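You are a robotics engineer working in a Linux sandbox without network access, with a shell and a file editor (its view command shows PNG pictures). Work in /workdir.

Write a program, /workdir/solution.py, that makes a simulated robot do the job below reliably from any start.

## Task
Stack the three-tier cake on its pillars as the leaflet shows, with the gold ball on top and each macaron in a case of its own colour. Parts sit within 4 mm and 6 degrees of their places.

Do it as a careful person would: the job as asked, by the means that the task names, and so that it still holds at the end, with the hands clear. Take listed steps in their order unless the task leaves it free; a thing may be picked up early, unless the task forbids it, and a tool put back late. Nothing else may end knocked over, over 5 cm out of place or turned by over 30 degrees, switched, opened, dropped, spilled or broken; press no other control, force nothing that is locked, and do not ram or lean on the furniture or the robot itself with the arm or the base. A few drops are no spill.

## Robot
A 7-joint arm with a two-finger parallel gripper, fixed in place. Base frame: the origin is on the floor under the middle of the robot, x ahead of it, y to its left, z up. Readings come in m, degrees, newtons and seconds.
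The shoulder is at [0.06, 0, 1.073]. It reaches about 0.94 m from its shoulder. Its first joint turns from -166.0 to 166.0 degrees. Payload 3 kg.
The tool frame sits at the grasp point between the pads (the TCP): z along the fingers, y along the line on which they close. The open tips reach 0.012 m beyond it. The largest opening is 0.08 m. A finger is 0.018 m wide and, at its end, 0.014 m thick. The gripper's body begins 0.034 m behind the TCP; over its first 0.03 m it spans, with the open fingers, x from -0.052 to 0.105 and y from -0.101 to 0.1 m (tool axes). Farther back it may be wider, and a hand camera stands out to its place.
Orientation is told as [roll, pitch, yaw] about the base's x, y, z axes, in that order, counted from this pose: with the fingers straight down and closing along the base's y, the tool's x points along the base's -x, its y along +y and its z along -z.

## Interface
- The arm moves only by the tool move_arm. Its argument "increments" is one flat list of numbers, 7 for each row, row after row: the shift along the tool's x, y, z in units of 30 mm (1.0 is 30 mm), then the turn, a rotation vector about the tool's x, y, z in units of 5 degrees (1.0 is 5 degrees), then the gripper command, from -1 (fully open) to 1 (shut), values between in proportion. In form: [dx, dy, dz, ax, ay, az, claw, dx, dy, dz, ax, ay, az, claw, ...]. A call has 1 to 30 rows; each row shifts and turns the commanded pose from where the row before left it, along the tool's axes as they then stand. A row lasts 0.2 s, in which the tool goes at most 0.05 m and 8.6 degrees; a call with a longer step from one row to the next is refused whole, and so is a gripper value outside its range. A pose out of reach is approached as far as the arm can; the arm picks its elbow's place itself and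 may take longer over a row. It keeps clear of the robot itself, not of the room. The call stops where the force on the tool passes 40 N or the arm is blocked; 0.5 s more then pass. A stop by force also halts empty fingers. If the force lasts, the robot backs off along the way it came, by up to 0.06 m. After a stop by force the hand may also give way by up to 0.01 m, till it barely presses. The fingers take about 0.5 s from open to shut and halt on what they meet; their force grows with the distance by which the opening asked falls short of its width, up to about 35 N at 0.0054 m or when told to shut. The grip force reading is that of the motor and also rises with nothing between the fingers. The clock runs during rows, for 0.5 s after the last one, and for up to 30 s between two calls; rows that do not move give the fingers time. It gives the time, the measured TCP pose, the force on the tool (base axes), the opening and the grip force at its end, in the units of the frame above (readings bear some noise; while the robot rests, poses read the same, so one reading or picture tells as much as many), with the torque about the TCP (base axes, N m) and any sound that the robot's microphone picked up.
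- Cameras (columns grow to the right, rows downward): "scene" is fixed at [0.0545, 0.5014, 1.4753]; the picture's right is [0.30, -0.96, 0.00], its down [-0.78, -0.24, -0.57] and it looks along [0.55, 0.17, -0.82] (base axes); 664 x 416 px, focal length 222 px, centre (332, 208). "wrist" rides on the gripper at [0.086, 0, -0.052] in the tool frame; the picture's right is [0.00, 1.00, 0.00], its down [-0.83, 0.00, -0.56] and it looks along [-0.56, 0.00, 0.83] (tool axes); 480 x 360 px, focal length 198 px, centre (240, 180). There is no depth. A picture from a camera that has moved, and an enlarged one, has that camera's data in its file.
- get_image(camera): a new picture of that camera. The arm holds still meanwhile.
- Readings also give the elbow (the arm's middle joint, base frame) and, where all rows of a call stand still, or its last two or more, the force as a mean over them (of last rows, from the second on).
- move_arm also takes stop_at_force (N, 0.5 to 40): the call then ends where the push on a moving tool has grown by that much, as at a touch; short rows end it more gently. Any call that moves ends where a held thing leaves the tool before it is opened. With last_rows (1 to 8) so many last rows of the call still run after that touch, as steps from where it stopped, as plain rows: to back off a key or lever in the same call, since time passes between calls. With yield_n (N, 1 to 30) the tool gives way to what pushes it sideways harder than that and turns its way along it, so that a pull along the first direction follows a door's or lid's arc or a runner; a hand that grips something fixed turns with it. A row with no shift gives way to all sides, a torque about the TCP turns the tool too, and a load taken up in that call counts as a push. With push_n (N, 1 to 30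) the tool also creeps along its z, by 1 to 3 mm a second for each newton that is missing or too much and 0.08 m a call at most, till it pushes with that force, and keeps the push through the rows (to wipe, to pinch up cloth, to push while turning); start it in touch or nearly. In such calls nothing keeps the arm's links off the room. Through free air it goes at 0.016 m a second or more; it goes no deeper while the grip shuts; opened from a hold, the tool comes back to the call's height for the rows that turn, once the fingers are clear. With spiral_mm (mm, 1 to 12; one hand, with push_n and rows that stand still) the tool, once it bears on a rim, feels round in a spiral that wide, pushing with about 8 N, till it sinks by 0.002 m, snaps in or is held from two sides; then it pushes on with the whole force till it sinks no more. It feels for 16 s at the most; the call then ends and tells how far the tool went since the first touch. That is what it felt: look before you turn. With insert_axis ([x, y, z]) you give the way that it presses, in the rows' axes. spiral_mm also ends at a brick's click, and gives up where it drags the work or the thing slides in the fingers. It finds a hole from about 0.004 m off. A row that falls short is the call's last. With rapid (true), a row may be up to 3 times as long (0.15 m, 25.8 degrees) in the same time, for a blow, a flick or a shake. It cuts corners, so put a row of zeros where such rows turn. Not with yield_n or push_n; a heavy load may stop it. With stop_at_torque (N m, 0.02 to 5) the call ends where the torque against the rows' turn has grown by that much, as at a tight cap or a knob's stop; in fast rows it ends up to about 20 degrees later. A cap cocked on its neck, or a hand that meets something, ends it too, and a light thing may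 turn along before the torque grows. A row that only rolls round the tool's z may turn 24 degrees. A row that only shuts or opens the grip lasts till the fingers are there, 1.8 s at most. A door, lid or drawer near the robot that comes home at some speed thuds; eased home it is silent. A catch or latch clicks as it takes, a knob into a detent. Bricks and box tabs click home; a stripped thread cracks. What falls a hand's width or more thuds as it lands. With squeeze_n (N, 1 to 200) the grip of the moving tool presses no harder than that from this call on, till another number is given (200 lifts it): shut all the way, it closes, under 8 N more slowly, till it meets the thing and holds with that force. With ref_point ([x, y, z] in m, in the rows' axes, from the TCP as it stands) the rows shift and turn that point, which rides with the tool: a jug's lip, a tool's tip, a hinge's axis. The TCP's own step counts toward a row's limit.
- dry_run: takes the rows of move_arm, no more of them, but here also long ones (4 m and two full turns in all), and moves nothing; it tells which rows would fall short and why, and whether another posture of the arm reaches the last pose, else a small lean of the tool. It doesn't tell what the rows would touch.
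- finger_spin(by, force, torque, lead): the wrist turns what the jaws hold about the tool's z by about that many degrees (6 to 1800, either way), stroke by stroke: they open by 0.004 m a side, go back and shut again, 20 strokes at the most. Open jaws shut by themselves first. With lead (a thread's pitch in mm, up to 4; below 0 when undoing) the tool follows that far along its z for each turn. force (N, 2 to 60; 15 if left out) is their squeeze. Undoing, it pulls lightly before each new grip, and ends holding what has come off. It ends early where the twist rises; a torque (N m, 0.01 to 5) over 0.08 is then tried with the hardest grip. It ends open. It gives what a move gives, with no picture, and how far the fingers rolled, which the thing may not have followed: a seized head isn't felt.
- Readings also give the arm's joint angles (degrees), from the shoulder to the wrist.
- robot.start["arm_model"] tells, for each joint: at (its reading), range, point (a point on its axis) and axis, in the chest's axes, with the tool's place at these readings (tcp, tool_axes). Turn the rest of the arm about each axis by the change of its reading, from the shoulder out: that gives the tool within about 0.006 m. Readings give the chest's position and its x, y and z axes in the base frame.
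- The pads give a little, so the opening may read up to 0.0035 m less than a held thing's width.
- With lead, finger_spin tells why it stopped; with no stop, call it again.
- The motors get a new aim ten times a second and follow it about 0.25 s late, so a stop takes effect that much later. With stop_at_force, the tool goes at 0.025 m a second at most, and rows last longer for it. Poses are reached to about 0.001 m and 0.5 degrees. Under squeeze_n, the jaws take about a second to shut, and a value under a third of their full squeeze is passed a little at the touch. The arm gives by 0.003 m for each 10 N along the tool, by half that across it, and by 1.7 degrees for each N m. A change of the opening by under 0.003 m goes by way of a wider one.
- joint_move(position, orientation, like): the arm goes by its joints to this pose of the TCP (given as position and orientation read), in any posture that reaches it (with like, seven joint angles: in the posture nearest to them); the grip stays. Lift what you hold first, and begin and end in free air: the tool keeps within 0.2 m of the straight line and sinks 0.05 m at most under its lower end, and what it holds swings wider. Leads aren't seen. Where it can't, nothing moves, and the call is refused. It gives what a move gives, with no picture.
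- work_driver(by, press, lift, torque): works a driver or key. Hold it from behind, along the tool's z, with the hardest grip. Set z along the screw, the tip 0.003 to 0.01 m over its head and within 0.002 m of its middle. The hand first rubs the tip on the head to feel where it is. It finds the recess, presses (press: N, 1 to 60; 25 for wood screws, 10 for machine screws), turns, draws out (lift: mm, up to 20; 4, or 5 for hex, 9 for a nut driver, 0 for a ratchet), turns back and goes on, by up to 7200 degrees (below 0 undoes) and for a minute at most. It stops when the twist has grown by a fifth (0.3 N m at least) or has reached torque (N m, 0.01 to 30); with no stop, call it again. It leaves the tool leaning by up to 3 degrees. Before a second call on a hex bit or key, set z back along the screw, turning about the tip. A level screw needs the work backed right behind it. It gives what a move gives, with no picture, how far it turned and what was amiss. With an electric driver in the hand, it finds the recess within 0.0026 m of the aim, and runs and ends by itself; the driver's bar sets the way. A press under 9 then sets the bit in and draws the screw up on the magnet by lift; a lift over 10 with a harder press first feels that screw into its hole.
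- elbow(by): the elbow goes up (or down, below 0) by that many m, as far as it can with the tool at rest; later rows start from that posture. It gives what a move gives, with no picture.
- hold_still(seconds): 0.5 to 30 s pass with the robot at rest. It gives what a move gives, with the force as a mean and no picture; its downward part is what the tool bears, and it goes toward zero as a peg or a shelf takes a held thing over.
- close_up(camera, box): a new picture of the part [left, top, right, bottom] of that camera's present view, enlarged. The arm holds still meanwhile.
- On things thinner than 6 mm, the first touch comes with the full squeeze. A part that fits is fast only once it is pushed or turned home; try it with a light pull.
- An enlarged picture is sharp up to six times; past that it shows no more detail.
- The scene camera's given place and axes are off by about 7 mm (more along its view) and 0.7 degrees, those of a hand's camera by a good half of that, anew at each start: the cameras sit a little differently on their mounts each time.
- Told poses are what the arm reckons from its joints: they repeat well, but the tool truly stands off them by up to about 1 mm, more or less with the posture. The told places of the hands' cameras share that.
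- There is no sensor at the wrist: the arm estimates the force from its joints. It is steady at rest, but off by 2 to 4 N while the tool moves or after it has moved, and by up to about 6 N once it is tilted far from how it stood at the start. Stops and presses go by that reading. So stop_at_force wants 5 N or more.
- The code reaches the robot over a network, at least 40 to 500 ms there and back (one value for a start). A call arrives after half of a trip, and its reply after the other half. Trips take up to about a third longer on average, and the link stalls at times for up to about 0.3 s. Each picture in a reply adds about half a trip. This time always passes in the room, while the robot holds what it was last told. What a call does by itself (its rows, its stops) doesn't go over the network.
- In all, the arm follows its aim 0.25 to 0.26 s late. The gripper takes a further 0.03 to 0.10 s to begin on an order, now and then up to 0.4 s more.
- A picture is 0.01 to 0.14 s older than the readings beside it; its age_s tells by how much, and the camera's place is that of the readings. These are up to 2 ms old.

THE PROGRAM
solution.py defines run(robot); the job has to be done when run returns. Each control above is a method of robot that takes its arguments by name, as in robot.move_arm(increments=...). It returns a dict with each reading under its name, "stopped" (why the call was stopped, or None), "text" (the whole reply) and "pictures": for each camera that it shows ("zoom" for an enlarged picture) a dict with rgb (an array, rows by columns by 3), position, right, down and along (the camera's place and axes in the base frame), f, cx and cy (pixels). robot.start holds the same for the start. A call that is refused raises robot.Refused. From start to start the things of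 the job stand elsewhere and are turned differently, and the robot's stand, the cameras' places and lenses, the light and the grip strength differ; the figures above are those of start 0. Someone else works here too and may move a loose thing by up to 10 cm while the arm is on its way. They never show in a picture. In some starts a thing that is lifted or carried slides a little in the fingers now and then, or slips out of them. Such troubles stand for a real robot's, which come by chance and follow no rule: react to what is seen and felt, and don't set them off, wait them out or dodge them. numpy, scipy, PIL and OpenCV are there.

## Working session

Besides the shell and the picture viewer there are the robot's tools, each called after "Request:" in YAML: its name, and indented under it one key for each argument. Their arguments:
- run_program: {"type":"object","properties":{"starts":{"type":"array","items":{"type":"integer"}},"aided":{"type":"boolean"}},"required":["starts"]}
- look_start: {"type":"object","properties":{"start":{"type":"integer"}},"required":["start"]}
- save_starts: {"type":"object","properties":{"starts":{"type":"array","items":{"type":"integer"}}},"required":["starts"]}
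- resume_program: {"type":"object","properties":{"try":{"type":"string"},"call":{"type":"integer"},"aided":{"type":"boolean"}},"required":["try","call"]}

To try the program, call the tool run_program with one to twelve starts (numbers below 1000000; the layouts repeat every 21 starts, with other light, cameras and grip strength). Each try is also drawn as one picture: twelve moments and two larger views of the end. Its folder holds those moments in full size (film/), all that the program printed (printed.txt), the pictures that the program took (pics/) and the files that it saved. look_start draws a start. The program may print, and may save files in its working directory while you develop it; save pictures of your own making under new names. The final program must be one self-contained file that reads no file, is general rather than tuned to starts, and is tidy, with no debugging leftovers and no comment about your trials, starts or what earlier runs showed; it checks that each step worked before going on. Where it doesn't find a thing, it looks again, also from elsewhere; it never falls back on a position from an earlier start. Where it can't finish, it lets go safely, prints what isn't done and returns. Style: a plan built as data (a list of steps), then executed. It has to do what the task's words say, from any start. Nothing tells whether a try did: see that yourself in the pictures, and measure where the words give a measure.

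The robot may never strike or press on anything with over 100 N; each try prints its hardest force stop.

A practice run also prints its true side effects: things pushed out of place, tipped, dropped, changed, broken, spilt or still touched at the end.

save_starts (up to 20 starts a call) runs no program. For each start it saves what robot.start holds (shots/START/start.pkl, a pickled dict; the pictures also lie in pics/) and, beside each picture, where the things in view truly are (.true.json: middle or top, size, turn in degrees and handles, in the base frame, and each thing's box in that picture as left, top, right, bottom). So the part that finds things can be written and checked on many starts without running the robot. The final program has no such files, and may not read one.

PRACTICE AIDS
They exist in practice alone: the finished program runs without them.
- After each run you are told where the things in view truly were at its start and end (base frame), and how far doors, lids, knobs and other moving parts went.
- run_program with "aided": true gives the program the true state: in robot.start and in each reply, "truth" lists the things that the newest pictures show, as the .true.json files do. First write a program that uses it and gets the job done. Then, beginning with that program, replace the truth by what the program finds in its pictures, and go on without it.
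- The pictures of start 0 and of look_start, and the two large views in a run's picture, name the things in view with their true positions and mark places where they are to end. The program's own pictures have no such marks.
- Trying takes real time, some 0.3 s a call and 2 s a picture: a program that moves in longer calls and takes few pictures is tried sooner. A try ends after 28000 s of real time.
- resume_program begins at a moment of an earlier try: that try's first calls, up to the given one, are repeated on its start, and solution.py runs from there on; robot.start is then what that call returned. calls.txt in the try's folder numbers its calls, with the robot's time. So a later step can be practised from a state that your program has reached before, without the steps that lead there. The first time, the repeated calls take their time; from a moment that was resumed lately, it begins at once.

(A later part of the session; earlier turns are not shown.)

```bash
cd /workdir; wc -c src/*.py; ls runs | tail -20; cat src/70_job.py
```

```text
  4682 src/10_head.py
  3563 src/15_solids.py
 17170 src/20_vision.py
 16433 src/25_models.py
  8897 src/30_motion.py
 14237 src/40_find.py
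  8903 src/50_scene.py
  8683 src/60_hand.py
 25808 src/70_job.py
108376 total
017_start7
017_start9
018_start0
019_start21
019_start22
019_start23
019_start24
019_start26
019_start27
019_start29
019_start30
020_start23
021_start0
021_start1
021_start23
021_start27
021_start3
021_start4
021_start5
021_start8

# -------------------------------------------------------------------------------------------- plan

@dataclass(frozen=True)
class Step:
    """Put a part on a tier: its seat is in that tier's frame, and it sinks into the seat by the depth."""
    label: str
    shape: Shape
    base: Tier
    seat: Pose
    depth: float


def make_plan(cases):
    """The leaflet's steps in their order; the sockets far from the robot are filled first."""
    def storey(base, pillar, tier):
        pillars = [Step(f"{pillar.name} {k} into the {base.name}", pillar, base, base.socket_floors[socket], base.socket_depth)
                   for k, socket in enumerate((0, 1, 3, 2), 1)]
        height = base.height - base.socket_depth + pillar.length - tier.CUP_DEPTH
        return pillars + [Step(f"{tier.name} onto the {pillar.name}s", tier, base, Pose(height * Z), tier.CUP_DEPTH)]

    return [
        *(Step(f"{colour} macaron into case {k}", MACARONS[colour], BOTTOM, Pose(place), BOTTOM.CASE_DEPTH)
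          for k, (colour, place) in enumerate(cases, 1)),
        *storey(BOTTOM, LONG, MIDDLE),
        *storey(MIDDLE, SHORT, TOP),
        Step("gold ball into the top tier", BALL, TOP, TOP.socket_floors[0], TOP.socket_depth),
    ]


# --------------------------------------------------------------------------------------------- job

class Job:
    ATTEMPTS = 7
    NUDGES = 1e-3 * np.array([(0, 0, 0), (2, 0, 0), (-2, 0, 0), (0, 2, 0), (0, -2, 0), (4, 0, 0), (-4, 0, 0)])

    def __init__(self, robot):
        self.robot, self.scene = robot, Scene(robot.start)
        self.hand = Hand(robot, self.scene)
        self.arm, self.portrait, self.taken_from, self.failures = self.hand.arm, None, None, 0

    def seat(self, step):
        return self.scene.tier(step.base).pose @ step.seat

    # Finding things

    def cake_guesses(self):
        for picture in self.robot.start["pictures"].values():
            yield from spot_cake(View(picture, Lens(np.median(picture["rgb"].reshape(-1, 3), axis=0))), self.scene.counter)
        for direction in (0, 45, 90, -45, -90):
            yield from spot_cake(self.hand.view_from_above(SHOULDER + 0.5 * heading(direction)), self.scene.counter)

    def find_cake(self):
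        """The bottom tier's rough pose, with its first socket the farthest, and an enlarged view of it from above."""
        for guess in self.cake_guesses():
            view = self.hand.view_from_above(guess)
            for centre in spot_cake(view, self.scene.counter):
                self.hand.lens.white = counter_colour(view, centre)
                view = self.hand.close_up(Thing(BOTTOM, Pose(centre)))
                for pose in spot_sockets(BOTTOM, view, Map(centre + BOTTOM.height * Z, 0.12, 0.001), 0.25):
                    return max(BOTTOM.variants(pose), key=lambda variant: apart(variant(X), SHOULDER)), view
        raise Trouble("the bottom tier isn't in sight")

    def socket_views(self, cake):
        views = []
        for side, pitch, back, height in ((0, 30, 0.0, 0.26), (0, -12, 0.22, 0.26), (0, 0, 0.09, 0.125), (-85, 10, 0.1, 0.26),
                                          (-85, 0, 0.08, 0.125), (90, 10, 0.1, 0.26), (90, 0, 0.08, 0.125), (170, 0, 0.12, 0.2)):
            yaw = azimuth(cake.p) + side
            with suppress(NoWay):
                self.hand.travel(camera_at(cake((BOTTOM.height + height) * Z) - back * heading(yaw), hand_axes(yaw, pitch)))
                views.append(self.hand.close_up(Thing(SOCKETS, cake)))
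        return views

    def survey(self):
        """Calibrates the camera and notes what stands where."""
        scene, self.hand.lens.mount = self.scene, Pose()
        cake, overhead = self.find_cake()
        scene.built = [Thing(BOTTOM, cake)]
        scene.built[0].pose = calibrate(self.hand.lens, self.socket_views(cake), cake)
        scene.counter, scene.cases = scene.cake.p[2], read_cases(overhead, scene.cake)
        outward, height = heading(azimuth(scene.cake.p)), 0.46 - 0.03 * (self.failures % 3)
        views = [self.hand.view_from_above(scene.cake.p + left * np.cross(Z, outward) + beyond * outward, height)
                 for left, beyond in ((0.28, 0.0), (0.1, 0.08), (-0.1, 0.08), (-0.27, 0.1), (-0.38, -0.08))]
        leaflet = find_leaflet(views, scene.cake)
        scene.fixtures = LEAFLET.solids(leaflet) if leaflet else []
        for note, view in itertools.product((scene.note_rack, scene.note), views):
            note(view)
        scene.note_edges(views)

    def search(self, shape):
        """Looks over the counter, beginning under the hand, till all parts of a shape are accounted for."""
        scene, here = self.scene, flat(self.arm.pose.p) + self.scene.counter * Z
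        for point in [here] + sorted(scene.districts(), key=lambda district: apart(district, here)):
            if not scene.missing(shape):
                return
            sides = azimuth(point) + np.array([60, 180, 300]) + 40 * self.failures
            views = [self.hand.view_from_above(point + offset, 0.42) for offset in 0.12 * heading(sides)]
            for view in views:
                scene.note(view)
            for thing in scene.strays(shape, views, point) if scene.missing(shape) else []:
                if scene.missing(shape):
                    scene.loose.append(thing)
                    self.examine(thing)

    def examine(self, thing):
        """Measures a part in an odd pose from two sides and gives the last view, or forgets it if it isn't there."""
        views, solids = [], self.scene.solids(thing)
        with suppress(NoWay):
            for slant in (18.0, 35.0):
                self.hand.look_at(thing, 0.16 + thing.shape.size, slant, views[-1].pose.p if views else None)
                views.append(self.hand.close_up(thing, 0.04))
            thing.pose, support = measure_stray(thing.shape, views, thing.pose, solids, 3)
            if support > thing.shape.sure:
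                return views[-1]
        self.scene.forget(thing)
        return None

    def remeasure(self, thing, views, least):
        """Corrects a loose part's pose, and tells whether the last view shows so much of it there."""
        solids = self.scene.solids(thing)
        pose, _ = measure_loose(thing.shape, views, thing.pose, solids, 0.0045)
        if Gauge(thing.shape, views[-1:], solids).fit(pose, (1, 1, 1, 1, 1, 1), (0.0012,))[1] < least:
            return False
        thing.pose = pose
        return True

    def locate(self, shape):
        """A part of this shape, measured from close by, and the view of it; one that lies in the way comes first."""
        scene = self.scene
        for _ in range(5):
            self.search(shape)
            if not scene.parts(shape):
                break
            guess = min(scene.parts(shape), key=lambda thing: (
                thing in scene.racked, apart(thing.middle, scene.cake.p) > BOTTOM.BOARD, apart(thing.middle, SHOULDER)))
            self.hand.look_at(guess, 0.16 + shape.size)
            scene.note(self.hand.picture())
            for thing in [thing for thing in scene.parts(shape) if apart(thing.middle, guess.middle) < 0.012]:
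                view = self.hand.close_up(thing)
                view = view if self.remeasure(thing, [view], shape.sure) else self.examine(thing)
                if view:
                    if shape is TOP:
                        self.find_feet(thing)
                    return thing, view
        raise Trouble(f"no {shape.name} is in sight")

    def find_feet(self, thing):
        """Turns the top tier's pose to where its feet are; only low views show them."""
        views = []
        for _ in range(3):
            self.hand.look_at(thing, 0.2, 76.0, views[-1].pose.p if views else None)
            views.append(self.hand.close_up(thing))
            thing.pose, support = measure_feet(thing.shape, views, thing.pose, self.scene.solids(thing))
            if support > 0.5 and len(views) > 1:
                return
        raise Trouble("the top tier's feet aren't clear in the pictures")

    def track(self, base):
        """The pose of a tier of the cake, seen from over it; where the whole cake has been moved, that is noted."""
        solids = self.scene.solids(base) + self.hand.load.solids
        pose, support = Gauge(base.shape, [self.hand.close_up(base)], solids).fit(base.pose, (2.5, 2.5, 0.5, 0.2, 0.2, 1.0))
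        if support > 0.45:
            return pose
        gauge = Gauge(BOTTOM, [self.hand.view_from_above(self.scene.cake.p, 0.42)])
        rough = gauge.changed(self.scene.cake, gauge.search(self.scene.cake, (span(120, 4), span(120, 4), [0], [0], [0], [0]), 0.004))
        start = gauge.search(rough, (span(6, 2), span(6, 2), [0], [0], [0], span(44, 2)), 0.0015)
        pose, support = gauge.fit(rough, (10, 10, 0, 0, 0, 40), start=start)
        if support > 0.45 and apart(pose.p, self.scene.cake.p) > 0.003:
            self.scene.carry(self.scene.built, pose)
        raise Trouble(f"the {base.shape.name} isn't clear where it was")

    # Picking up

    def grip_costs(self, grips, shape, poses, solids):
        """The cost of each grip (second axis) on a part in each pose (first axis) and at each of its turns (third axis)."""
        hands = [variant @ grip.pose for pose in poses for grip in grips for variant in shape.variants(pose)]
        return self.hand.rate(hands, grips[0].opening, solids).reshape(len(poses), len(grips), -1) + [[grip.risk] for grip in grips]

    def pair_costs(self, grips, shape, poses, targets, solids):
        """Like grip_costs, with the cost of putting the part in the handiest of the targets added."""
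        there = self.grip_costs(grips, shape, targets, solids).min(axis=(0, 2))
        return self.grip_costs(grips, shape, poses, solids) + there[:, None]

    def choose_grips(self, thing, grips, targets):
        """The grips, best first, by which a part can be taken and put in one of the targets; after failures, others get their turn."""
        costs = self.pair_costs(grips, thing.shape, [thing.pose], targets, self.scene.solids(thing)).ravel()
        grips = thing.shape.all_of(grips)
        costs += 0.5 * self.hand.detour([thing.pose @ grip.pose for grip in grips])
        costs += np.random.default_rng(self.failures).uniform(0, max(self.failures - 1, 0), len(costs))
        return [grips[k] for k in cheapest(costs, 6)]

    def reach_for(self, thing, view, grips):
        """Brings the open fingers round a part in one of the grips, looking once more on the way, and gives that grip."""
        shape, arm = thing.shape, self.arm

        def before(grip, height):
            return (thing.pose @ grip.pose.shifted(grip.lead_in)).shifted(height * thing.way_out)

        grip = grips[self.hand.travel(*(before(grip, shape.hover) for grip in grips))]
        arm.set_opening(grip.opening, squeeze_n=200)
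        if not self.remeasure(thing, [view, self.hand.close_up(thing)], 0.7 * shape.sure):
            raise Trouble("it is no longer where it was")
        arm.move([before(grip, shape.hover)])
        arm.feel_to(before(grip, 0.0))
        if isinstance(shape, UpperTier):
            arm.move([before(grip, 0.0)], rest=2)
            view = self.hand.picture()
            if Gauge(shape, [view]).fit(thing.pose, (1, 1, 1, 1, 1, 1), (0.0015,))[1] < 0.4:
                raise Trouble("it is no longer where it was")
            self.portrait = Portrait(view, shape, thing.pose)
            arm.feel_to(thing.pose @ grip.pose, 0.01)
        return grip

    def grasp(self, thing, view, grips):
        """Takes hold of a part; a rim is first taken softly and raised a little, so that the plate stays level."""
        arm, grip = self.arm, self.reach_for(thing, view, grips)
        in_hand = Thing(thing.shape, arm.pose.inverse @ thing.pose)
        if grip.lean:
            arm.set_opening(0.0, squeeze_n=7)
            arm.move([arm.aim.shifted(0.002 * Z)], 0.02, rest=1)
        arm.squeeze(grip.squeeze)
        if not -0.006 < arm.opening - grip.width < 0.005:
            raise Trouble("the fingers didn't close on it")
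        self.scene.forget(thing)
        self.hand.held, self.hand.grip, arm.held_width, self.taken_from = in_hand, grip, arm.opening, thing.pose

    def pick_up(self, thing, view, grips):
        """Takes a part and lifts it till it is clear of any hole."""
        self.grasp(thing, view, grips)
        lifts = np.outer(np.arange(0.045, 0.08, 0.01), thing.way_out)
        clear = clearance(thing.pose(thing.shape.skin) + lifts[:, None], self.scene.solids()) > 0.008
        start = self.arm.aim
        self.arm.move([start.shifted(0.012 * thing.way_out)], 0.03)
        self.arm.move([start.shifted(lifts[clear.argmax()])], 0.06, rest=2)
        self.measure_held()

    def measure_held(self):
        """Corrects the pose of the part in the hand; a pillar slides along its own axis."""
        held, guess, view = self.hand.held, self.hand.load.pose, self.hand.close_up(self.hand.load)
        along = np.copysign(1, guess.axis @ view.tool.axis) * guess.axis if isinstance(held.shape, Pillar) else view.tool.axis
        gauge = Gauge(held.shape, [view], frame=swing(view.tool.axis, along) @ view.tool.R, pivot=held.pose.inverse.p)
        if isinstance(held.shape, UpperTier):
            pose, support = self.portrait.fit(gauge, guess)
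        else:
            pose, support = gauge.fit(guess, held.shape.play)
            slid = gauge.changed(guess, gauge.search(guess, held.shape.slides, 0.001))
            other, other_support = gauge.fit(slid, held.shape.play)
            pose, support = (other, other_support) if other_support > support + 0.05 else (pose, support)
        if support > 0.45:
            held.pose = self.arm.pose.inverse @ pose

    # Putting down

    def hover_over(self, targets, height):
        """Takes the held part over the handiest of some poses and their turns, and gives that pose."""
        held = self.hand.held
        targets = [variant for target in targets for variant in held.shape.variants(target)]
        hands = [target @ held.pose.inverse for target in targets]
        order = cheapest(self.hand.rate(hands, self.hand.grip.release, self.scene.solids()) + 0.3 * self.hand.detour(hands), 5)
        return targets[order[self.hand.travel(*(hands[k].shifted(height * Z) for k in order))]]

    def lower(self, target, depth):
        """Lowers the held part till it is in the target pose or meets something, and tells whether it is there."""
        arm, shape, goal = self.arm, self.hand.held.shape, target @ self.hand.held.pose.inverse
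        arm.move([goal.shifted(max(arm.aim.p[2] - goal.p[2], depth + 0.008) * Z)], 0.06)
        if arm.touch(goal.shifted((depth + 0.004) * Z), 7.0):
            return False
        if depth < 0.02:
            arm.touch(goal.shifted(-0.002 * Z), 7.0, 0.01)
            return arm.pose.p[2] - goal.p[2] < max(0.003, 0.3 * depth)
        arm.touch(goal.shifted((depth - 0.014) * Z), 7.0, 0.012)
        if arm.pose.p[2] - goal.p[2] > depth - 0.009:
            return False
        arm.set_opening(0.0, squeeze_n=4)
        arm.touch(goal, 7.0)
        return True

    def let_go(self):
        """Opens the fingers round the held part, draws them off, and gives the part."""
        arm, thing, grip = self.arm, self.hand.load, self.hand.grip
        self.hand.held, arm.held_width = None, 0.0
        outward = unit(flat(arm.aim.p - thing.pose.p)) * bool(grip.lean)
        if grip.lean:
            arm.squeeze(3)
            lean = np.degrees(np.arcsin(-arm.aim.axis @ outward))
            arm.move([arm.aim.turned(turn(np.cross(Z, outward), grip.lean - lean), arm.aim(0.004 * Z))], 0.03)
        arm.set_opening(grip.release, 0.0015 * outward)
        arm.move([arm.aim.shifted(thing.pose.R @ grip.lead_in + 0.001 * Z)], 0.02)
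        self.hand.rise(0.012, 0.04)
        self.hand.rise(thing.shape.hover, 0.1)
        arm.set_opening(FULL_OPENING)
        return thing

    def put_down(self, places):
        """Leaves the held part on the counter in one of the poses."""
        place = self.hover_over(places, 0.03)
        self.measure_held()
        self.lower(place, 0.006)
        self.scene.loose.append(self.let_go())

    def set_aside(self):
        """Leaves the held part on a free spot of the counter, or a tier where it was taken."""
        shape = self.hand.held.shape
        rests = [spin(yaw) @ shape.resting for yaw in range(0, 360, 45)] + [Pose()] * isinstance(shape, Pillar)
        places = [Pose(spot) @ rest for spot in self.scene.free_spots(self.hand.load) for rest in rests]
        self.put_down([self.taken_from] if isinstance(shape, Tier) else places)

    # Moving parts on the counter

    def move_on_counter(self, thing, view, seat, turns, keep_off=()):
        """Puts a part down where, and turned so that, a grip that can seat it is possible."""
        shape, solids = thing.shape, self.scene.solids(thing)
        places = [upright(spot, yaw) @ shape.resting for spot in self.scene.free_spots(thing, keep_off) for yaw in turns]
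        costs = self.pair_costs(shape.grips, shape, places, [seat], solids).min(axis=(1, 2)) + np.linspace(0, 1, len(places))
        places = [places[k] for k in cheapest(costs, 8)]
        if not places:
            raise Trouble(f"there is no room to put the {shape.name} down")
        self.pick_up(thing, view, self.choose_grips(thing, shape.spare_grips, places))
        self.put_down(places)

    def plan_slide(self, thing, seat, solids):
        """A pose in which a tier overhangs the counter, and a rim grip that draws it there past the solids; or None."""
        front, start, shape = self.scene.front, thing.pose, thing.shape

        def lane_is_free(spot):
            room = clearance(np.linspace(start.p, spot, 20)[:, None] + 0.01 * Z, solids, 0.15) - shape.rim
            return room.min() > min(0.012, room[0] - 0.001) and self.scene.side.inverse(spot)[1] > shape.rim

        spots = [front([along, OVERHANG, 0.0]) for along in front.inverse(start.p)[0] + span(0.24, 0.015)]
        places = [upright(spot, start.yaw + by) for spot in spots if lane_is_free(spot) for by in span(75, 7.5)]
        if not places:
            return None
        costs = self.pair_costs(shape.grips, shape, places, [seat], solids).min(axis=(1, 2))
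        costs += [6 * apart(place.p, seat.p) + place.gap(start)[1] / 90 for place in places]
        grips, plans, totals = shape.all_of(shape.spare_grips), [], []
        for k in cheapest(costs, 24):
            stages = [start.toward(places[k], share) for share in np.linspace(0, 1, 7)]
            way = places[k].p - start.p - 0.03 * front.R[:, 1]
            for grip in grips:
                askew = max(angle_between(flat(stage.R @ grip.pose.p), way) for stage in stages[::6])
                if askew < 60:
                    plans.append((places[k], grip))
                    totals.append(costs[k] + np.square(askew / 40)
                                  + self.hand.rate([stage @ grip.pose for stage in stages], grip.opening, solids).max())
        return next((plans[k] for k in cheapest(totals, 1)), None)

    def slide(self, thing, view, place, grip):
        """Draws a tier over the counter by its rim."""
        self.grasp(thing, view, [grip])
        for stage in (thing.pose.toward(place, 0.7), place):
            hand = (stage @ self.hand.held.pose.inverse).p
            turned = turn(Z, stage.yaw - self.hand.load.pose.yaw) @ self.arm.aim.R
            self.arm.move([Pose([*hand[:2], self.arm.aim.p[2]], turned)], 0.05, rest=2)
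            self.measure_held()
        self.hand.rise(-0.002, 0.02)
        self.scene.loose.append(self.let_go())

    def bring_to_edge(self, thing, view, seat):
        """Slides a heavy tier to the counter's edge, where a finger gets under it, or first clears its way there."""
        scene = self.scene
        plan = self.plan_slide(thing, seat, scene.solids(thing))
        if plan:
            return self.slide(thing, view, *plan)
        plan, others = self.plan_slide(thing, seat, scene.solids(*scene.loose)), [t for t in scene.loose if t is not thing]
        if not plan or not others:
            raise Trouble("it has no free way to the counter's edge")
        stages = [thing.pose.toward(plan[0], share) for share in np.linspace(0, 1, 12)]
        lane = solids_of(Thing(thing.shape, stage) for stage in stages)
        lane += [Block(stage @ plan[1].pose, (-0.025, -0.1, -0.08), (0.025, 0.1, 0.0)) for stage in stages]
        other, view = self.locate(min(others, key=lambda other: clearance(other.middle[None], lane, 1.0)).shape)
        self.move_on_counter(other, view, seat.shifted(0.1 * Z), [other.pose.yaw], lane)

    # Seating

    def place(self, step):
        """Puts the held part into its seat, feeling round for it if it meets an edge."""
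        base, height = self.scene.tier(step.base), step.depth + step.shape.headroom
        seat = base.pose.inverse @ self.hover_over([self.seat(step)], height)
        for nudge in self.NUDGES @ turn(Z, bearing(self.arm.aim.R[:, 0])).T:
            self.measure_held()
            target = (self.track(base) @ seat).shifted(nudge)
            if self.lower(target, step.depth):
                self.let_go()
                return
            self.arm.move([self.arm.aim.shifted(0.005 * Z), (target @ self.hand.held.pose.inverse).shifted(height * Z)], 0.06, rest=2)
        raise Trouble("it doesn't go into its seat")

    def sits(self, step, thing, distance, lean):
        """Whether a part is so near its seat; a seated ball's stick is hidden, and so is its lean."""
        off = np.linalg.norm(self.seat(step).inverse(thing.middle) - step.shape.middle)
        return off < distance and abs(wrap(thing.pose.lean, 180 if step.shape.reversible else 360)) < (45 if step.shape is BALL else lean)

    def inspect(self, step):
        """Looks from up to three sides whether the part sits in its seat; if so, it counts as built."""
        shape, thing = step.shape, Thing(step.shape, self.seat(step))
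        self.scene.loose.append(thing)
        views, solids = [self.hand.close_up(thing, 0.025)], self.scene.solids(thing)
        for _ in range(2):
            self.hand.look_at(thing, 0.14 + shape.size, 45.0, views[-1].pose.p)
            views.append(self.hand.close_up(thing, 0.025))
            gauge = Gauge(shape, views, solids)
            thing.pose, support = gauge.fit(self.seat(step), (3, 3, 3, 3, 3, 2))
            if shape is BALL:
                thing.pose = find_stick(gauge, thing.pose)
            if support > 0.8 * shape.sure and self.sits(step, thing, 0.0036, 5.0):
                self.scene.forget(thing)
                self.scene.built.append(thing)
                return
        raise Trouble("it doesn't sit right")

    def fetch(self, step):
        """Picks a part up in a grip that can seat it, unless it lies in its seat; where there is no such grip, it is moved first."""
        for _ in range(5):
            thing, view = self.locate(step.shape)
            if self.sits(step, thing, 0.0028, 3.5):
                self.scene.forget(thing)
                return
            grips = self.choose_grips(thing, step.shape.grips, [self.seat(step)])
            if grips:
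                self.pick_up(thing, view, grips)
                return
            if step.shape is MIDDLE:
                self.bring_to_edge(thing, view, self.seat(step))
            else:
                self.move_on_counter(thing, view, self.seat(step), range(0, 360, 30))
        raise Trouble("there is no way to grip it")

    # Carrying out the plan

    def do(self, step):
        if self.hand.held and (self.hand.held.shape is not step.shape or self.failures % 2 == 0):
            self.set_aside()
        if not self.hand.held:
            self.fetch(step)
        if self.hand.held:
            self.place(step)
        self.inspect(step)

    def recover(self, trouble):
        """Gets the hand clear of whatever it was at."""
        if isinstance(trouble, Slipped):
            self.hand.held, self.arm.held_width = None, 0.0
        if self.hand.held:
            self.hand.rise(0.02)
        else:
            self.arm.set_opening(self.arm.opening + 0.007)
            if angle_between(self.arm.aim.axis, -Z) > 80:
                self.arm.move([self.arm.aim @ Pose(-0.035 * Z)], 0.03)
            self.hand.rise(0.06)
            self.arm.set_opening(FULL_OPENING)
        self.hand.settle()

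    def attempt(self, label, action, *arguments):
        """Tries an action till it works, and tells whether it did."""
        trouble = None
        for self.failures in range(self.ATTEMPTS):
            try:
                if trouble:
                    self.recover(trouble)
                action(*arguments)
                return True
            except (Trouble, self.robot.Refused) as reason:
                print(f"{label}: {reason}")
                trouble = reason
        with suppress(Trouble, self.robot.Refused):
            self.recover(trouble)
        return False

    def withdraw(self):
        """Puts down whatever is still held and takes the hand away from the cake."""
        if self.hand.held:
            self.set_aside()
        self.hand.travel(*(Pose(flat(SHOULDER) + 0.3 * heading(yaw) + 1.08 * Z, hand_axes(yaw)) for yaw in (0, -30, 30)))


def run(robot):
    job = Job(robot)
    plan = make_plan(job.scene.cases) if job.attempt("survey", job.survey) else None
    while plan and job.attempt(plan[0].label, job.do, plan[0]):
        plan.pop(0)
    job.attempt("withdrawing", job.withdraw)
    if plan is None:
        print("Nothing is done: the things on the counter weren't found.")
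    else:
        print("Not done: " + "; ".join(step.label for step in plan) if plan else "The cake is stacked.")
```

```bash
cd /workdir; cat src/60_hand.py src/30_motion.py
```

```text
# -------------------------------------------------------------------------------------------- hand

class Hand:
    """Plans and makes the moves of the hand, its camera and what it holds, clear of the scene."""

    def __init__(self, robot, scene):
        self.robot, self.scene, self.arm = robot, scene, Arm(robot)
        self.lens = Lens(np.median(robot.start["pictures"]["wrist"]["rgb"].reshape(-1, 3), axis=0))
        self.held = self.grip = None

    @property
    def load(self):
        """The held part where it is now; its pose in self.held is in the tool's frame."""
        return Thing(self.held.shape, self.arm.pose @ self.held.pose)

    def skin(self):
        load = [self.held.pose(self.held.shape.skin)] if self.held else []
        return np.vstack([HAND_SKIN, finger_skin(self.arm.opening)] + load)

    def room(self, poses, skin, solids, floor=0.0):
        """How far the skin stays from the solids, and from a floor over the counter, in each pose."""
        points = np.array([pose(skin) for pose in poses]).reshape(-1, len(skin), 3)
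        return np.minimum(clearance(points, solids), self.scene.above_counter(points).min(axis=1) - floor)

    def elbow_room(self, poses, solids):
        """How far the arm's links stay from the solids and the counter, however the elbow swivels on the way."""
        links = np.concatenate([Postures(poses, swivel).links for swivel in (-30, 0, 30)], axis=1)
        return np.minimum(clearance(links, solids, 0.12), self.scene.above_counter(links).min(axis=1)) - Postures.LINK_RADIUS

    def strain(self, poses):
        """The arm's strain in each pose; being near the scene camera adds to it."""
        postures = Postures(poses)
        return postures.strain + 2.0 * (clearance(postures.links, [self.scene.scene_camera], 0.1) < Postures.LINK_RADIUS)

    def rate(self, poses, opening, solids):
        """The cost of working in each pose with the fingers at an opening."""
        costs = self.strain(poses) + np.square(np.degrees(np.arccos(np.clip([-pose.axis[2] for pose in poses], -1, 1))) / 45)
        for gauge, least, ample in ((lambda left: self.room(left, finger_skin(opening), solids, -0.001), 0.001, 0.008),
                                    (lambda left: self.room(left, HAND_SKIN, solids), 0.003, 0.025),
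                                    (lambda left: self.elbow_room(left, solids), 0.005, 0.04)):
            left = np.flatnonzero(np.isfinite(costs))
            if len(left):
                room = gauge([poses[k] for k in left])
                costs[left] += np.where(room > least, 3 * np.square(np.maximum(1 - room / ample, 0)), np.inf)
        return costs

    def detour(self, poses):
        """How long the way to each pose is, roughly."""
        q = Postures([self.arm.aim] + poses).angles
        return np.linalg.norm([pose.p - self.arm.aim.p for pose in poses], axis=1) / 0.5 + np.abs(q[1:, 6] - q[0, 6]) / 300

    def routes(self, goal, margin):
        """Ways that clear the scene: the straight one, and the lowest ones up, across and down, some of them bowed."""
        start, skin, solids = self.arm.aim, self.skin(), self.scene.solids()

        def room(poses, floor=0.0):
            return np.minimum(self.room(poses, skin, solids, floor), self.elbow_room(poses, solids))

        def raised(end, height, pull):
            radius = apart(end.p, SHOULDER)
            outward = np.clip(radius - pull, min(radius, 0.42), max(radius, 0.68)) - radius
            return end.shifted(max(height - end.p[2], 0) * Z + outward * unit(flat(end.p - SHOULDER)))

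        ends = np.minimum(room([start, goal]), margin) - 0.003
        direct = line(start, goal)
        distance, angle = start.gap(goal)
        floor, least = (0.0, ends.min()) if distance < 0.03 and angle < 15 else (0.03, margin)
        if room(direct, floor).min() > least:
            yield direct
        for pull in (0.0, 0.08, -0.06, 0.18):
            for height in np.arange(min(start.p[2], goal.p[2]), CEILING + 0.02, 0.02):
                a, b = (raised(end, height, pull) for end in (start, goal))
                legs = line(start, a), line(a, b), line(b, goal)
                if room([a] + legs[1], 0.03).min() > margin and all(room(leg).min() > end for leg, end in zip(legs[::2], ends)):
                    yield legs[0] + legs[1] + legs[2]
                    break

    def travel(self, *goals):
        """Goes to the first of the poses to which there is a way, and gives its number; ways that strain the wrist come last."""
        arm, speed = self.arm, self.held.shape.speed if self.held else Shape.speed
        for easy, margins in ((True, (0.02, 0.008)), (False, (0.012,))):
            for (number, goal), margin in itertools.product(enumerate(goals), margins):
                for path in self.routes(goal, margin):
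                    postures = Postures(path)
                    if postures.bent and np.isfinite(postures.strain).all() == easy and arm.can_follow(path):
                        arm.move(path, speed, rest=2)
                        self.settle()
                        return number
        raise NoWay("there is no clear way to the next pose")

    def settle(self):
        self.arm.right_elbow(not self.held and self.room([self.arm.aim], self.skin(), self.scene.solids())[0] > 0.04)

    def rise(self, height, speed=0.06):
        self.arm.move([self.arm.aim.shifted(min(height, CEILING - self.arm.aim.p[2]) * Z)], speed)

    def picture(self):
        return View(self.robot.get_image(camera="wrist")["pictures"]["wrist"], self.lens, self.arm.opening)

    def close_up(self, thing, margin=0.014):
        """An enlarged picture of the part of the view that holds a thing."""
        camera = self.arm.pose @ CAMERA @ self.lens.mount
        whole = self.robot.start["pictures"]["wrist"]
        size = np.array(whole["rgb"].shape[1::-1])
        local = camera.inverse(thing.pose(thing.shape.skin))
        pixels = np.clip(size / 2 + whole["f"] * local[:, :2] / np.maximum(local[:, 2:], 0.01), 0, size)
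        border = margin * whole["f"] / max(np.median(local[:, 2]), 0.08)
        half = size / 2 * np.clip(((np.ptp(pixels, axis=0) + 2 * border) / size).max(), 1 / 6, 1)
        centre = np.clip((pixels.min(axis=0) + pixels.max(axis=0)) / 2, half, size - half)
        reply = self.robot.close_up(camera="wrist", box=[int(round(v)) for v in (*(centre - half), *(centre + half))])
        return View(reply["pictures"]["zoom"], self.lens, self.arm.opening)

    def viewing_costs(self, poses):
        solids = self.scene.solids()
        room = np.minimum(self.room(poses, self.skin(), solids), self.elbow_room(poses, solids))
        return np.where((room > 0.022) & (np.array([pose.p[2] for pose in poses]) <= CEILING), self.strain(poses), np.inf)

    def look_at(self, thing, distance=0.22, slant=18.0, avoid=None):
        """Brings the camera to where it has a free view of a thing, if asked from another side than before."""
        point, poses, costs = thing.middle, [], []
        for side, off_axis, steeper, farther in itertools.product(range(-90, 200, 30), (12, 26, 42, 56), (-12, 0, 8), (1.0, 1.35)):
            yaw, angle = azimuth(point) + side, slant + steeper
            back = np.cos(np.radians(angle)) * Z - np.sin(np.radians(angle)) * heading(yaw)
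            poses.append(camera_at(point + distance * farther * back, hand_axes(yaw, off_axis - angle)))
            costs.append(abs(steeper) * slant / 700 + farther + abs(off_axis - 26) / 50
                         + (2 * (angle_between(back, avoid - point) < 15) if avoid is not None else 0))
        costs = np.array(costs) + self.detour(poses) + self.viewing_costs(poses)
        marks, others, order = thing.pose(thing.shape.skin[::3]), self.scene.solids(thing), cheapest(costs, 60)
        for k in order:
            costs[k] += 6 * hidden(marks, poses[k](CAMERA.p), others).mean()
        self.travel(*(poses[k] for k in sorted(order, key=costs.__getitem__)[:5]))

    def view_from_above(self, point, height=0.46):
        """A wide view from over a point, or from as near to it as the arm gets."""
        direction, radius = azimuth(point), np.clip(apart(point, SHOULDER), 0.3, 0.62)
        choices = np.array(list(itertools.product((0.0, -0.04, -0.08, -0.13, 0.05), (0.0, -0.04, 0.04), (0, -30, 30))))
        poses = [camera_at(flat(SHOULDER) + (radius + out) * heading(direction) + (self.scene.counter + height + up) * Z,
                           hand_axes(direction + side, 18)) for out, up, side in choices]
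        self.travel(*(poses[k] for k in cheapest(np.abs(choices) @ [30, 40, 0.05] + self.viewing_costs(poses), 5)))
        return self.picture()

# -------------------------------------------------------------------------------------- kinematics

def azimuth(point):
    return float(bearing(point - SHOULDER))


def angles_round(axis, a, b):
    """The turns about axes from directions a to directions b, which are square to them."""
    return np.degrees(np.arctan2(np.sum(axis * np.cross(a, b), axis=-1), np.sum(a * b, axis=-1)))


def spun(a, axis, angles):
    """Directions turned about axes that are square to them."""
    cos, sin, _ = heading(angles).T[..., None]
    return cos * a + sin * np.cross(axis, a)


class Postures:
    """The arm's joint angles and links for tool poses, to rank them before the robot is asked.

    The elbow is straight over the line from shoulder to wrist, or swivelled round it; the angles hold for the former.
    """
    UPPER_ARM, FOREARM, WRIST_OFFSET, HAND, LINK_RADIUS = 0.3266, 0.3928, 0.088, 0.21, 0.06
    SHOULDER_BEND, WRIST_BEND = 14.6, 12.1
    FOREARM_BALLS = ((0.37, 0.0), (0.3, 0.0), (0.22, 0.0), (0.15, 0.05), (0.075, 0.06), (0.0, 0.075), (0.0, 0.0))
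    LOW, HIGH = np.array([[-158, -93, -158, 39, -158, -27, -205], [158, 93, 158, 168, 158, 173, 115]])

    def __init__(self, poses, swivel=0.0):
        R = np.array([pose.R for pose in poses])
        fingers = R[:, :, 2]
        wrist = flange = np.array([pose.p for pose in poses]) - self.HAND * fingers - SHOULDER
        for _ in range(4):
            reach, out = np.clip(np.linalg.norm(wrist, axis=1), 0.1, 0.719), unit(wrist)
            at_shoulder, at_wrist = (np.degrees(np.arccos((reach ** 2 + a ** 2 - b ** 2) / (2 * reach * a)))
                                     for a, b in itertools.permutations((self.UPPER_ARM, self.FOREARM)))
            side = spun(unit(np.cross(Z, out)), out, swivel)
            along = spun(out, side, at_wrist + self.WRIST_BEND)
            hinge = unit(np.cross(along, fingers))
            hinge[np.sum(hinge * side, axis=1) < -0.85] *= -1
            wrist = flange - self.WRIST_OFFSET * np.cross(fingers, hinge)
        lift = np.degrees(np.arccos(out[:, 2])) - at_shoulder - self.SHOULDER_BEND
        self.angles = np.column_stack([
            bearing(out), lift, 0 * lift, at_shoulder + at_wrist + self.SHOULDER_BEND + self.WRIST_BEND, angles_round(along, side, hinge),
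            angles_round(hinge, along, fingers), wrap(angles_round(fingers, hinge, R[:, :, 1]) + 45.0) - 45.0])
        self.links = SHOULDER + np.stack([wrist - back * along + aside * hinge for back, aside in self.FOREARM_BALLS] + [flange], axis=1)

    @property
    def bent(self):
        """Whether the elbow stays clear of full stretch, where it could flip over, as well as at the first pose."""
        return self.angles[:, 3].min() >= min(self.LOW[3], self.angles[0, 3])

    @property
    def strain(self):
        """Grows as a posture nears a joint's limit, full stretch or the wrist's singular line; infinite past a limit."""
        q = self.angles
        room = np.minimum(q - self.LOW, self.HIGH - q)
        return (np.square(np.maximum(1 - room / 25, 0)).sum(axis=1) + 4 * np.square(np.maximum(1 - np.abs(q[:, 5]) / 25, 0))
                + np.square(q[:, 4] / 110) + np.where(room.min(axis=1) < 0, np.inf, 0.0))


def winding(pose):
    """The hand's yaw, counted on past a half turn as the wrist's range has it."""
    q = Postures([pose]).angles[0]
    by_joints = q[0] - q[4] - q[6]
    return by_joints + wrap(bearing(-swing(pose.axis, -Z) @ pose.R[:, 0]) - by_joints)


def line(start, goal, step=0.02):
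    """Poses on a straight way on which the wrist doesn't wind past its limits and a load stays level."""
    yaw = winding(goal) - winding(start)
    unwound = Pose(goal.p, turn(Z, -yaw) @ goal.R)
    distance, angle = start.gap(unwound)
    count = max(1, int(np.ceil(max(distance / step, max(angle, abs(yaw)) / 10))))
    poses = [start.toward(unwound, k / count) for k in range(1, count + 1)]
    return [pose.turned(turn(Z, yaw * k / count), pose.p) for k, pose in enumerate(poses, 1)]


# --------------------------------------------------------------------------------------------- arm

class Arm:
    """Moves the tool along lists of poses and keeps track of the pose last commanded."""

    def __init__(self, robot):
        self.robot = robot
        self.claw = max(-1.0, 1 - 2 * robot.start["opening"] / FULL_OPENING)
        self.held_width = 0.0
        self.read(robot.start)
        self.aim, self.readings = self.pose, 1

    def read(self, reply):
        R = Rotation.from_euler("xyz", reply["orientation"], degrees=True).as_matrix()
        self.pose = Pose(reply["position"], R @ FINGERS_DOWN)
        self.opening, self.joints = reply["opening"], np.array(reply["joint angles"])

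    def rows(self, path):
        return [float(v) for a, b in zip([self.aim] + path, path)
                for v in (*(a.R.T @ (b.p - a.p) / 0.03), *(turn_vector(a.R.T @ b.R) / 5), self.claw)]

    def can_follow(self, path):
        picks = np.unique(np.linspace(0, len(path) - 1, 30).round().astype(int))
        try:
            return "would fall short" not in self.robot.dry_run(increments=self.rows([path[k] for k in picks]))
        except self.robot.Refused:
            return False

    def paced(self, path, speed):
        """One pose for each row, starting and ending gently."""
        knots = [self.aim] + path
        efforts = [max(d / (0.2 * speed), a / min(8.0, 50 * speed), 1e-9)
                   for d, a in (p.gap(q) for p, q in zip(knots, path))]
        marks = np.concatenate([[0.0], np.cumsum(efforts)])
        count = int(np.ceil(marks[-1])) + (2 if marks[-1] > 1 else 0)
        pace = np.minimum(np.minimum(np.arange(1, count + 1), np.arange(count, 0, -1)), 2.5) if count > 3 else np.ones(count)
        places = np.interp(np.cumsum(pace) / pace.sum() * marks[-1], marks, np.arange(len(knots)))
        legs = np.minimum(places.astype(int), len(path) - 1)
        return [knots[leg].toward(knots[leg + 1], place - leg) for leg, place in zip(legs, places)]

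    def follow(self, path, speed=0.18, rest=0, **options):
        """Runs through the poses; gives the reason where the robot stopped early."""
        poses = self.paced(path, speed)
        poses += [poses[-1]] * rest
        for first in range(0, len(poses), 30):
            chunk = poses[first:first + 30]
            reply = self.robot.move_arm(increments=self.rows(chunk), **options)
            self.read(reply)
            self.aim, self.readings = (self.pose, 1) if reply["stopped"] else (chunk[-1], self.readings)
            if self.held_width and (self.opening < 0.4 * self.held_width or "left the tool" in str(reply["stopped"])):
                raise Slipped("it slipped from the fingers")
            if reply["stopped"]:
                return reply["stopped"]
        self.readings = min(self.readings + 1, 4)
        self.aim = self.aim.toward(self.pose, 1.0 if self.aim.gap(self.pose)[0] > 0.004 else 1 / self.readings)
        return None

    def move(self, path, speed=0.18, rest=0):
        stopped = self.follow(path, speed, rest)
        if stopped:
            raise Trouble(f"the arm was stopped: {stopped}")

    def touch(self, goal, force, speed=0.025):
        """Goes straight toward a pose and tells whether the tool met something first."""
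        return self.follow([goal], speed, stop_at_force=force) is not None

    def feel_to(self, goal, speed=0.025):
        """Goes gently to a pose that should be free."""
        self.touch(goal, 7.0, speed)
        if self.pose.gap(goal)[0] > 0.003:
            raise Trouble("the fingers met something on the way")

    def right_elbow(self, by_joints):
        """Undoes the swivel that the elbow gathers on the way; going by the joints does it fully, but sways the tool."""
        if abs(self.joints[2]) < 20 and self.joints[3] > 28:
            return
        like = Postures([self.aim]).angles[0]
        with suppress(self.robot.Refused):
            if by_joints and np.abs(like - self.joints)[4:].max() < 45:
                orientation = Rotation.from_matrix(self.aim.R @ FINGERS_DOWN).as_euler("xyz", degrees=True)
                self.read(self.robot.joint_move(position=self.aim.p.tolist(), orientation=orientation.tolist(), like=like.tolist()))
                self.aim, self.readings = self.pose, 1
            else:
                self.read(self.robot.elbow(by=0.3))

    def set_opening(self, width, shift=np.zeros(3), **options):
        self.claw = float(np.clip(1 - 2 * width / FULL_OPENING, -1, 1))
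        self.read(self.robot.move_arm(increments=self.rows([self.aim.shifted(shift)]), **options))
        self.aim = self.aim.shifted(shift)

    def squeeze(self, force):
        """Shuts the fingers with at most that force and gives it time to build up."""
        self.set_opening(0.0, squeeze_n=force)
        self.read(self.robot.move_arm(increments=self.rows([self.aim] * 4)))
```

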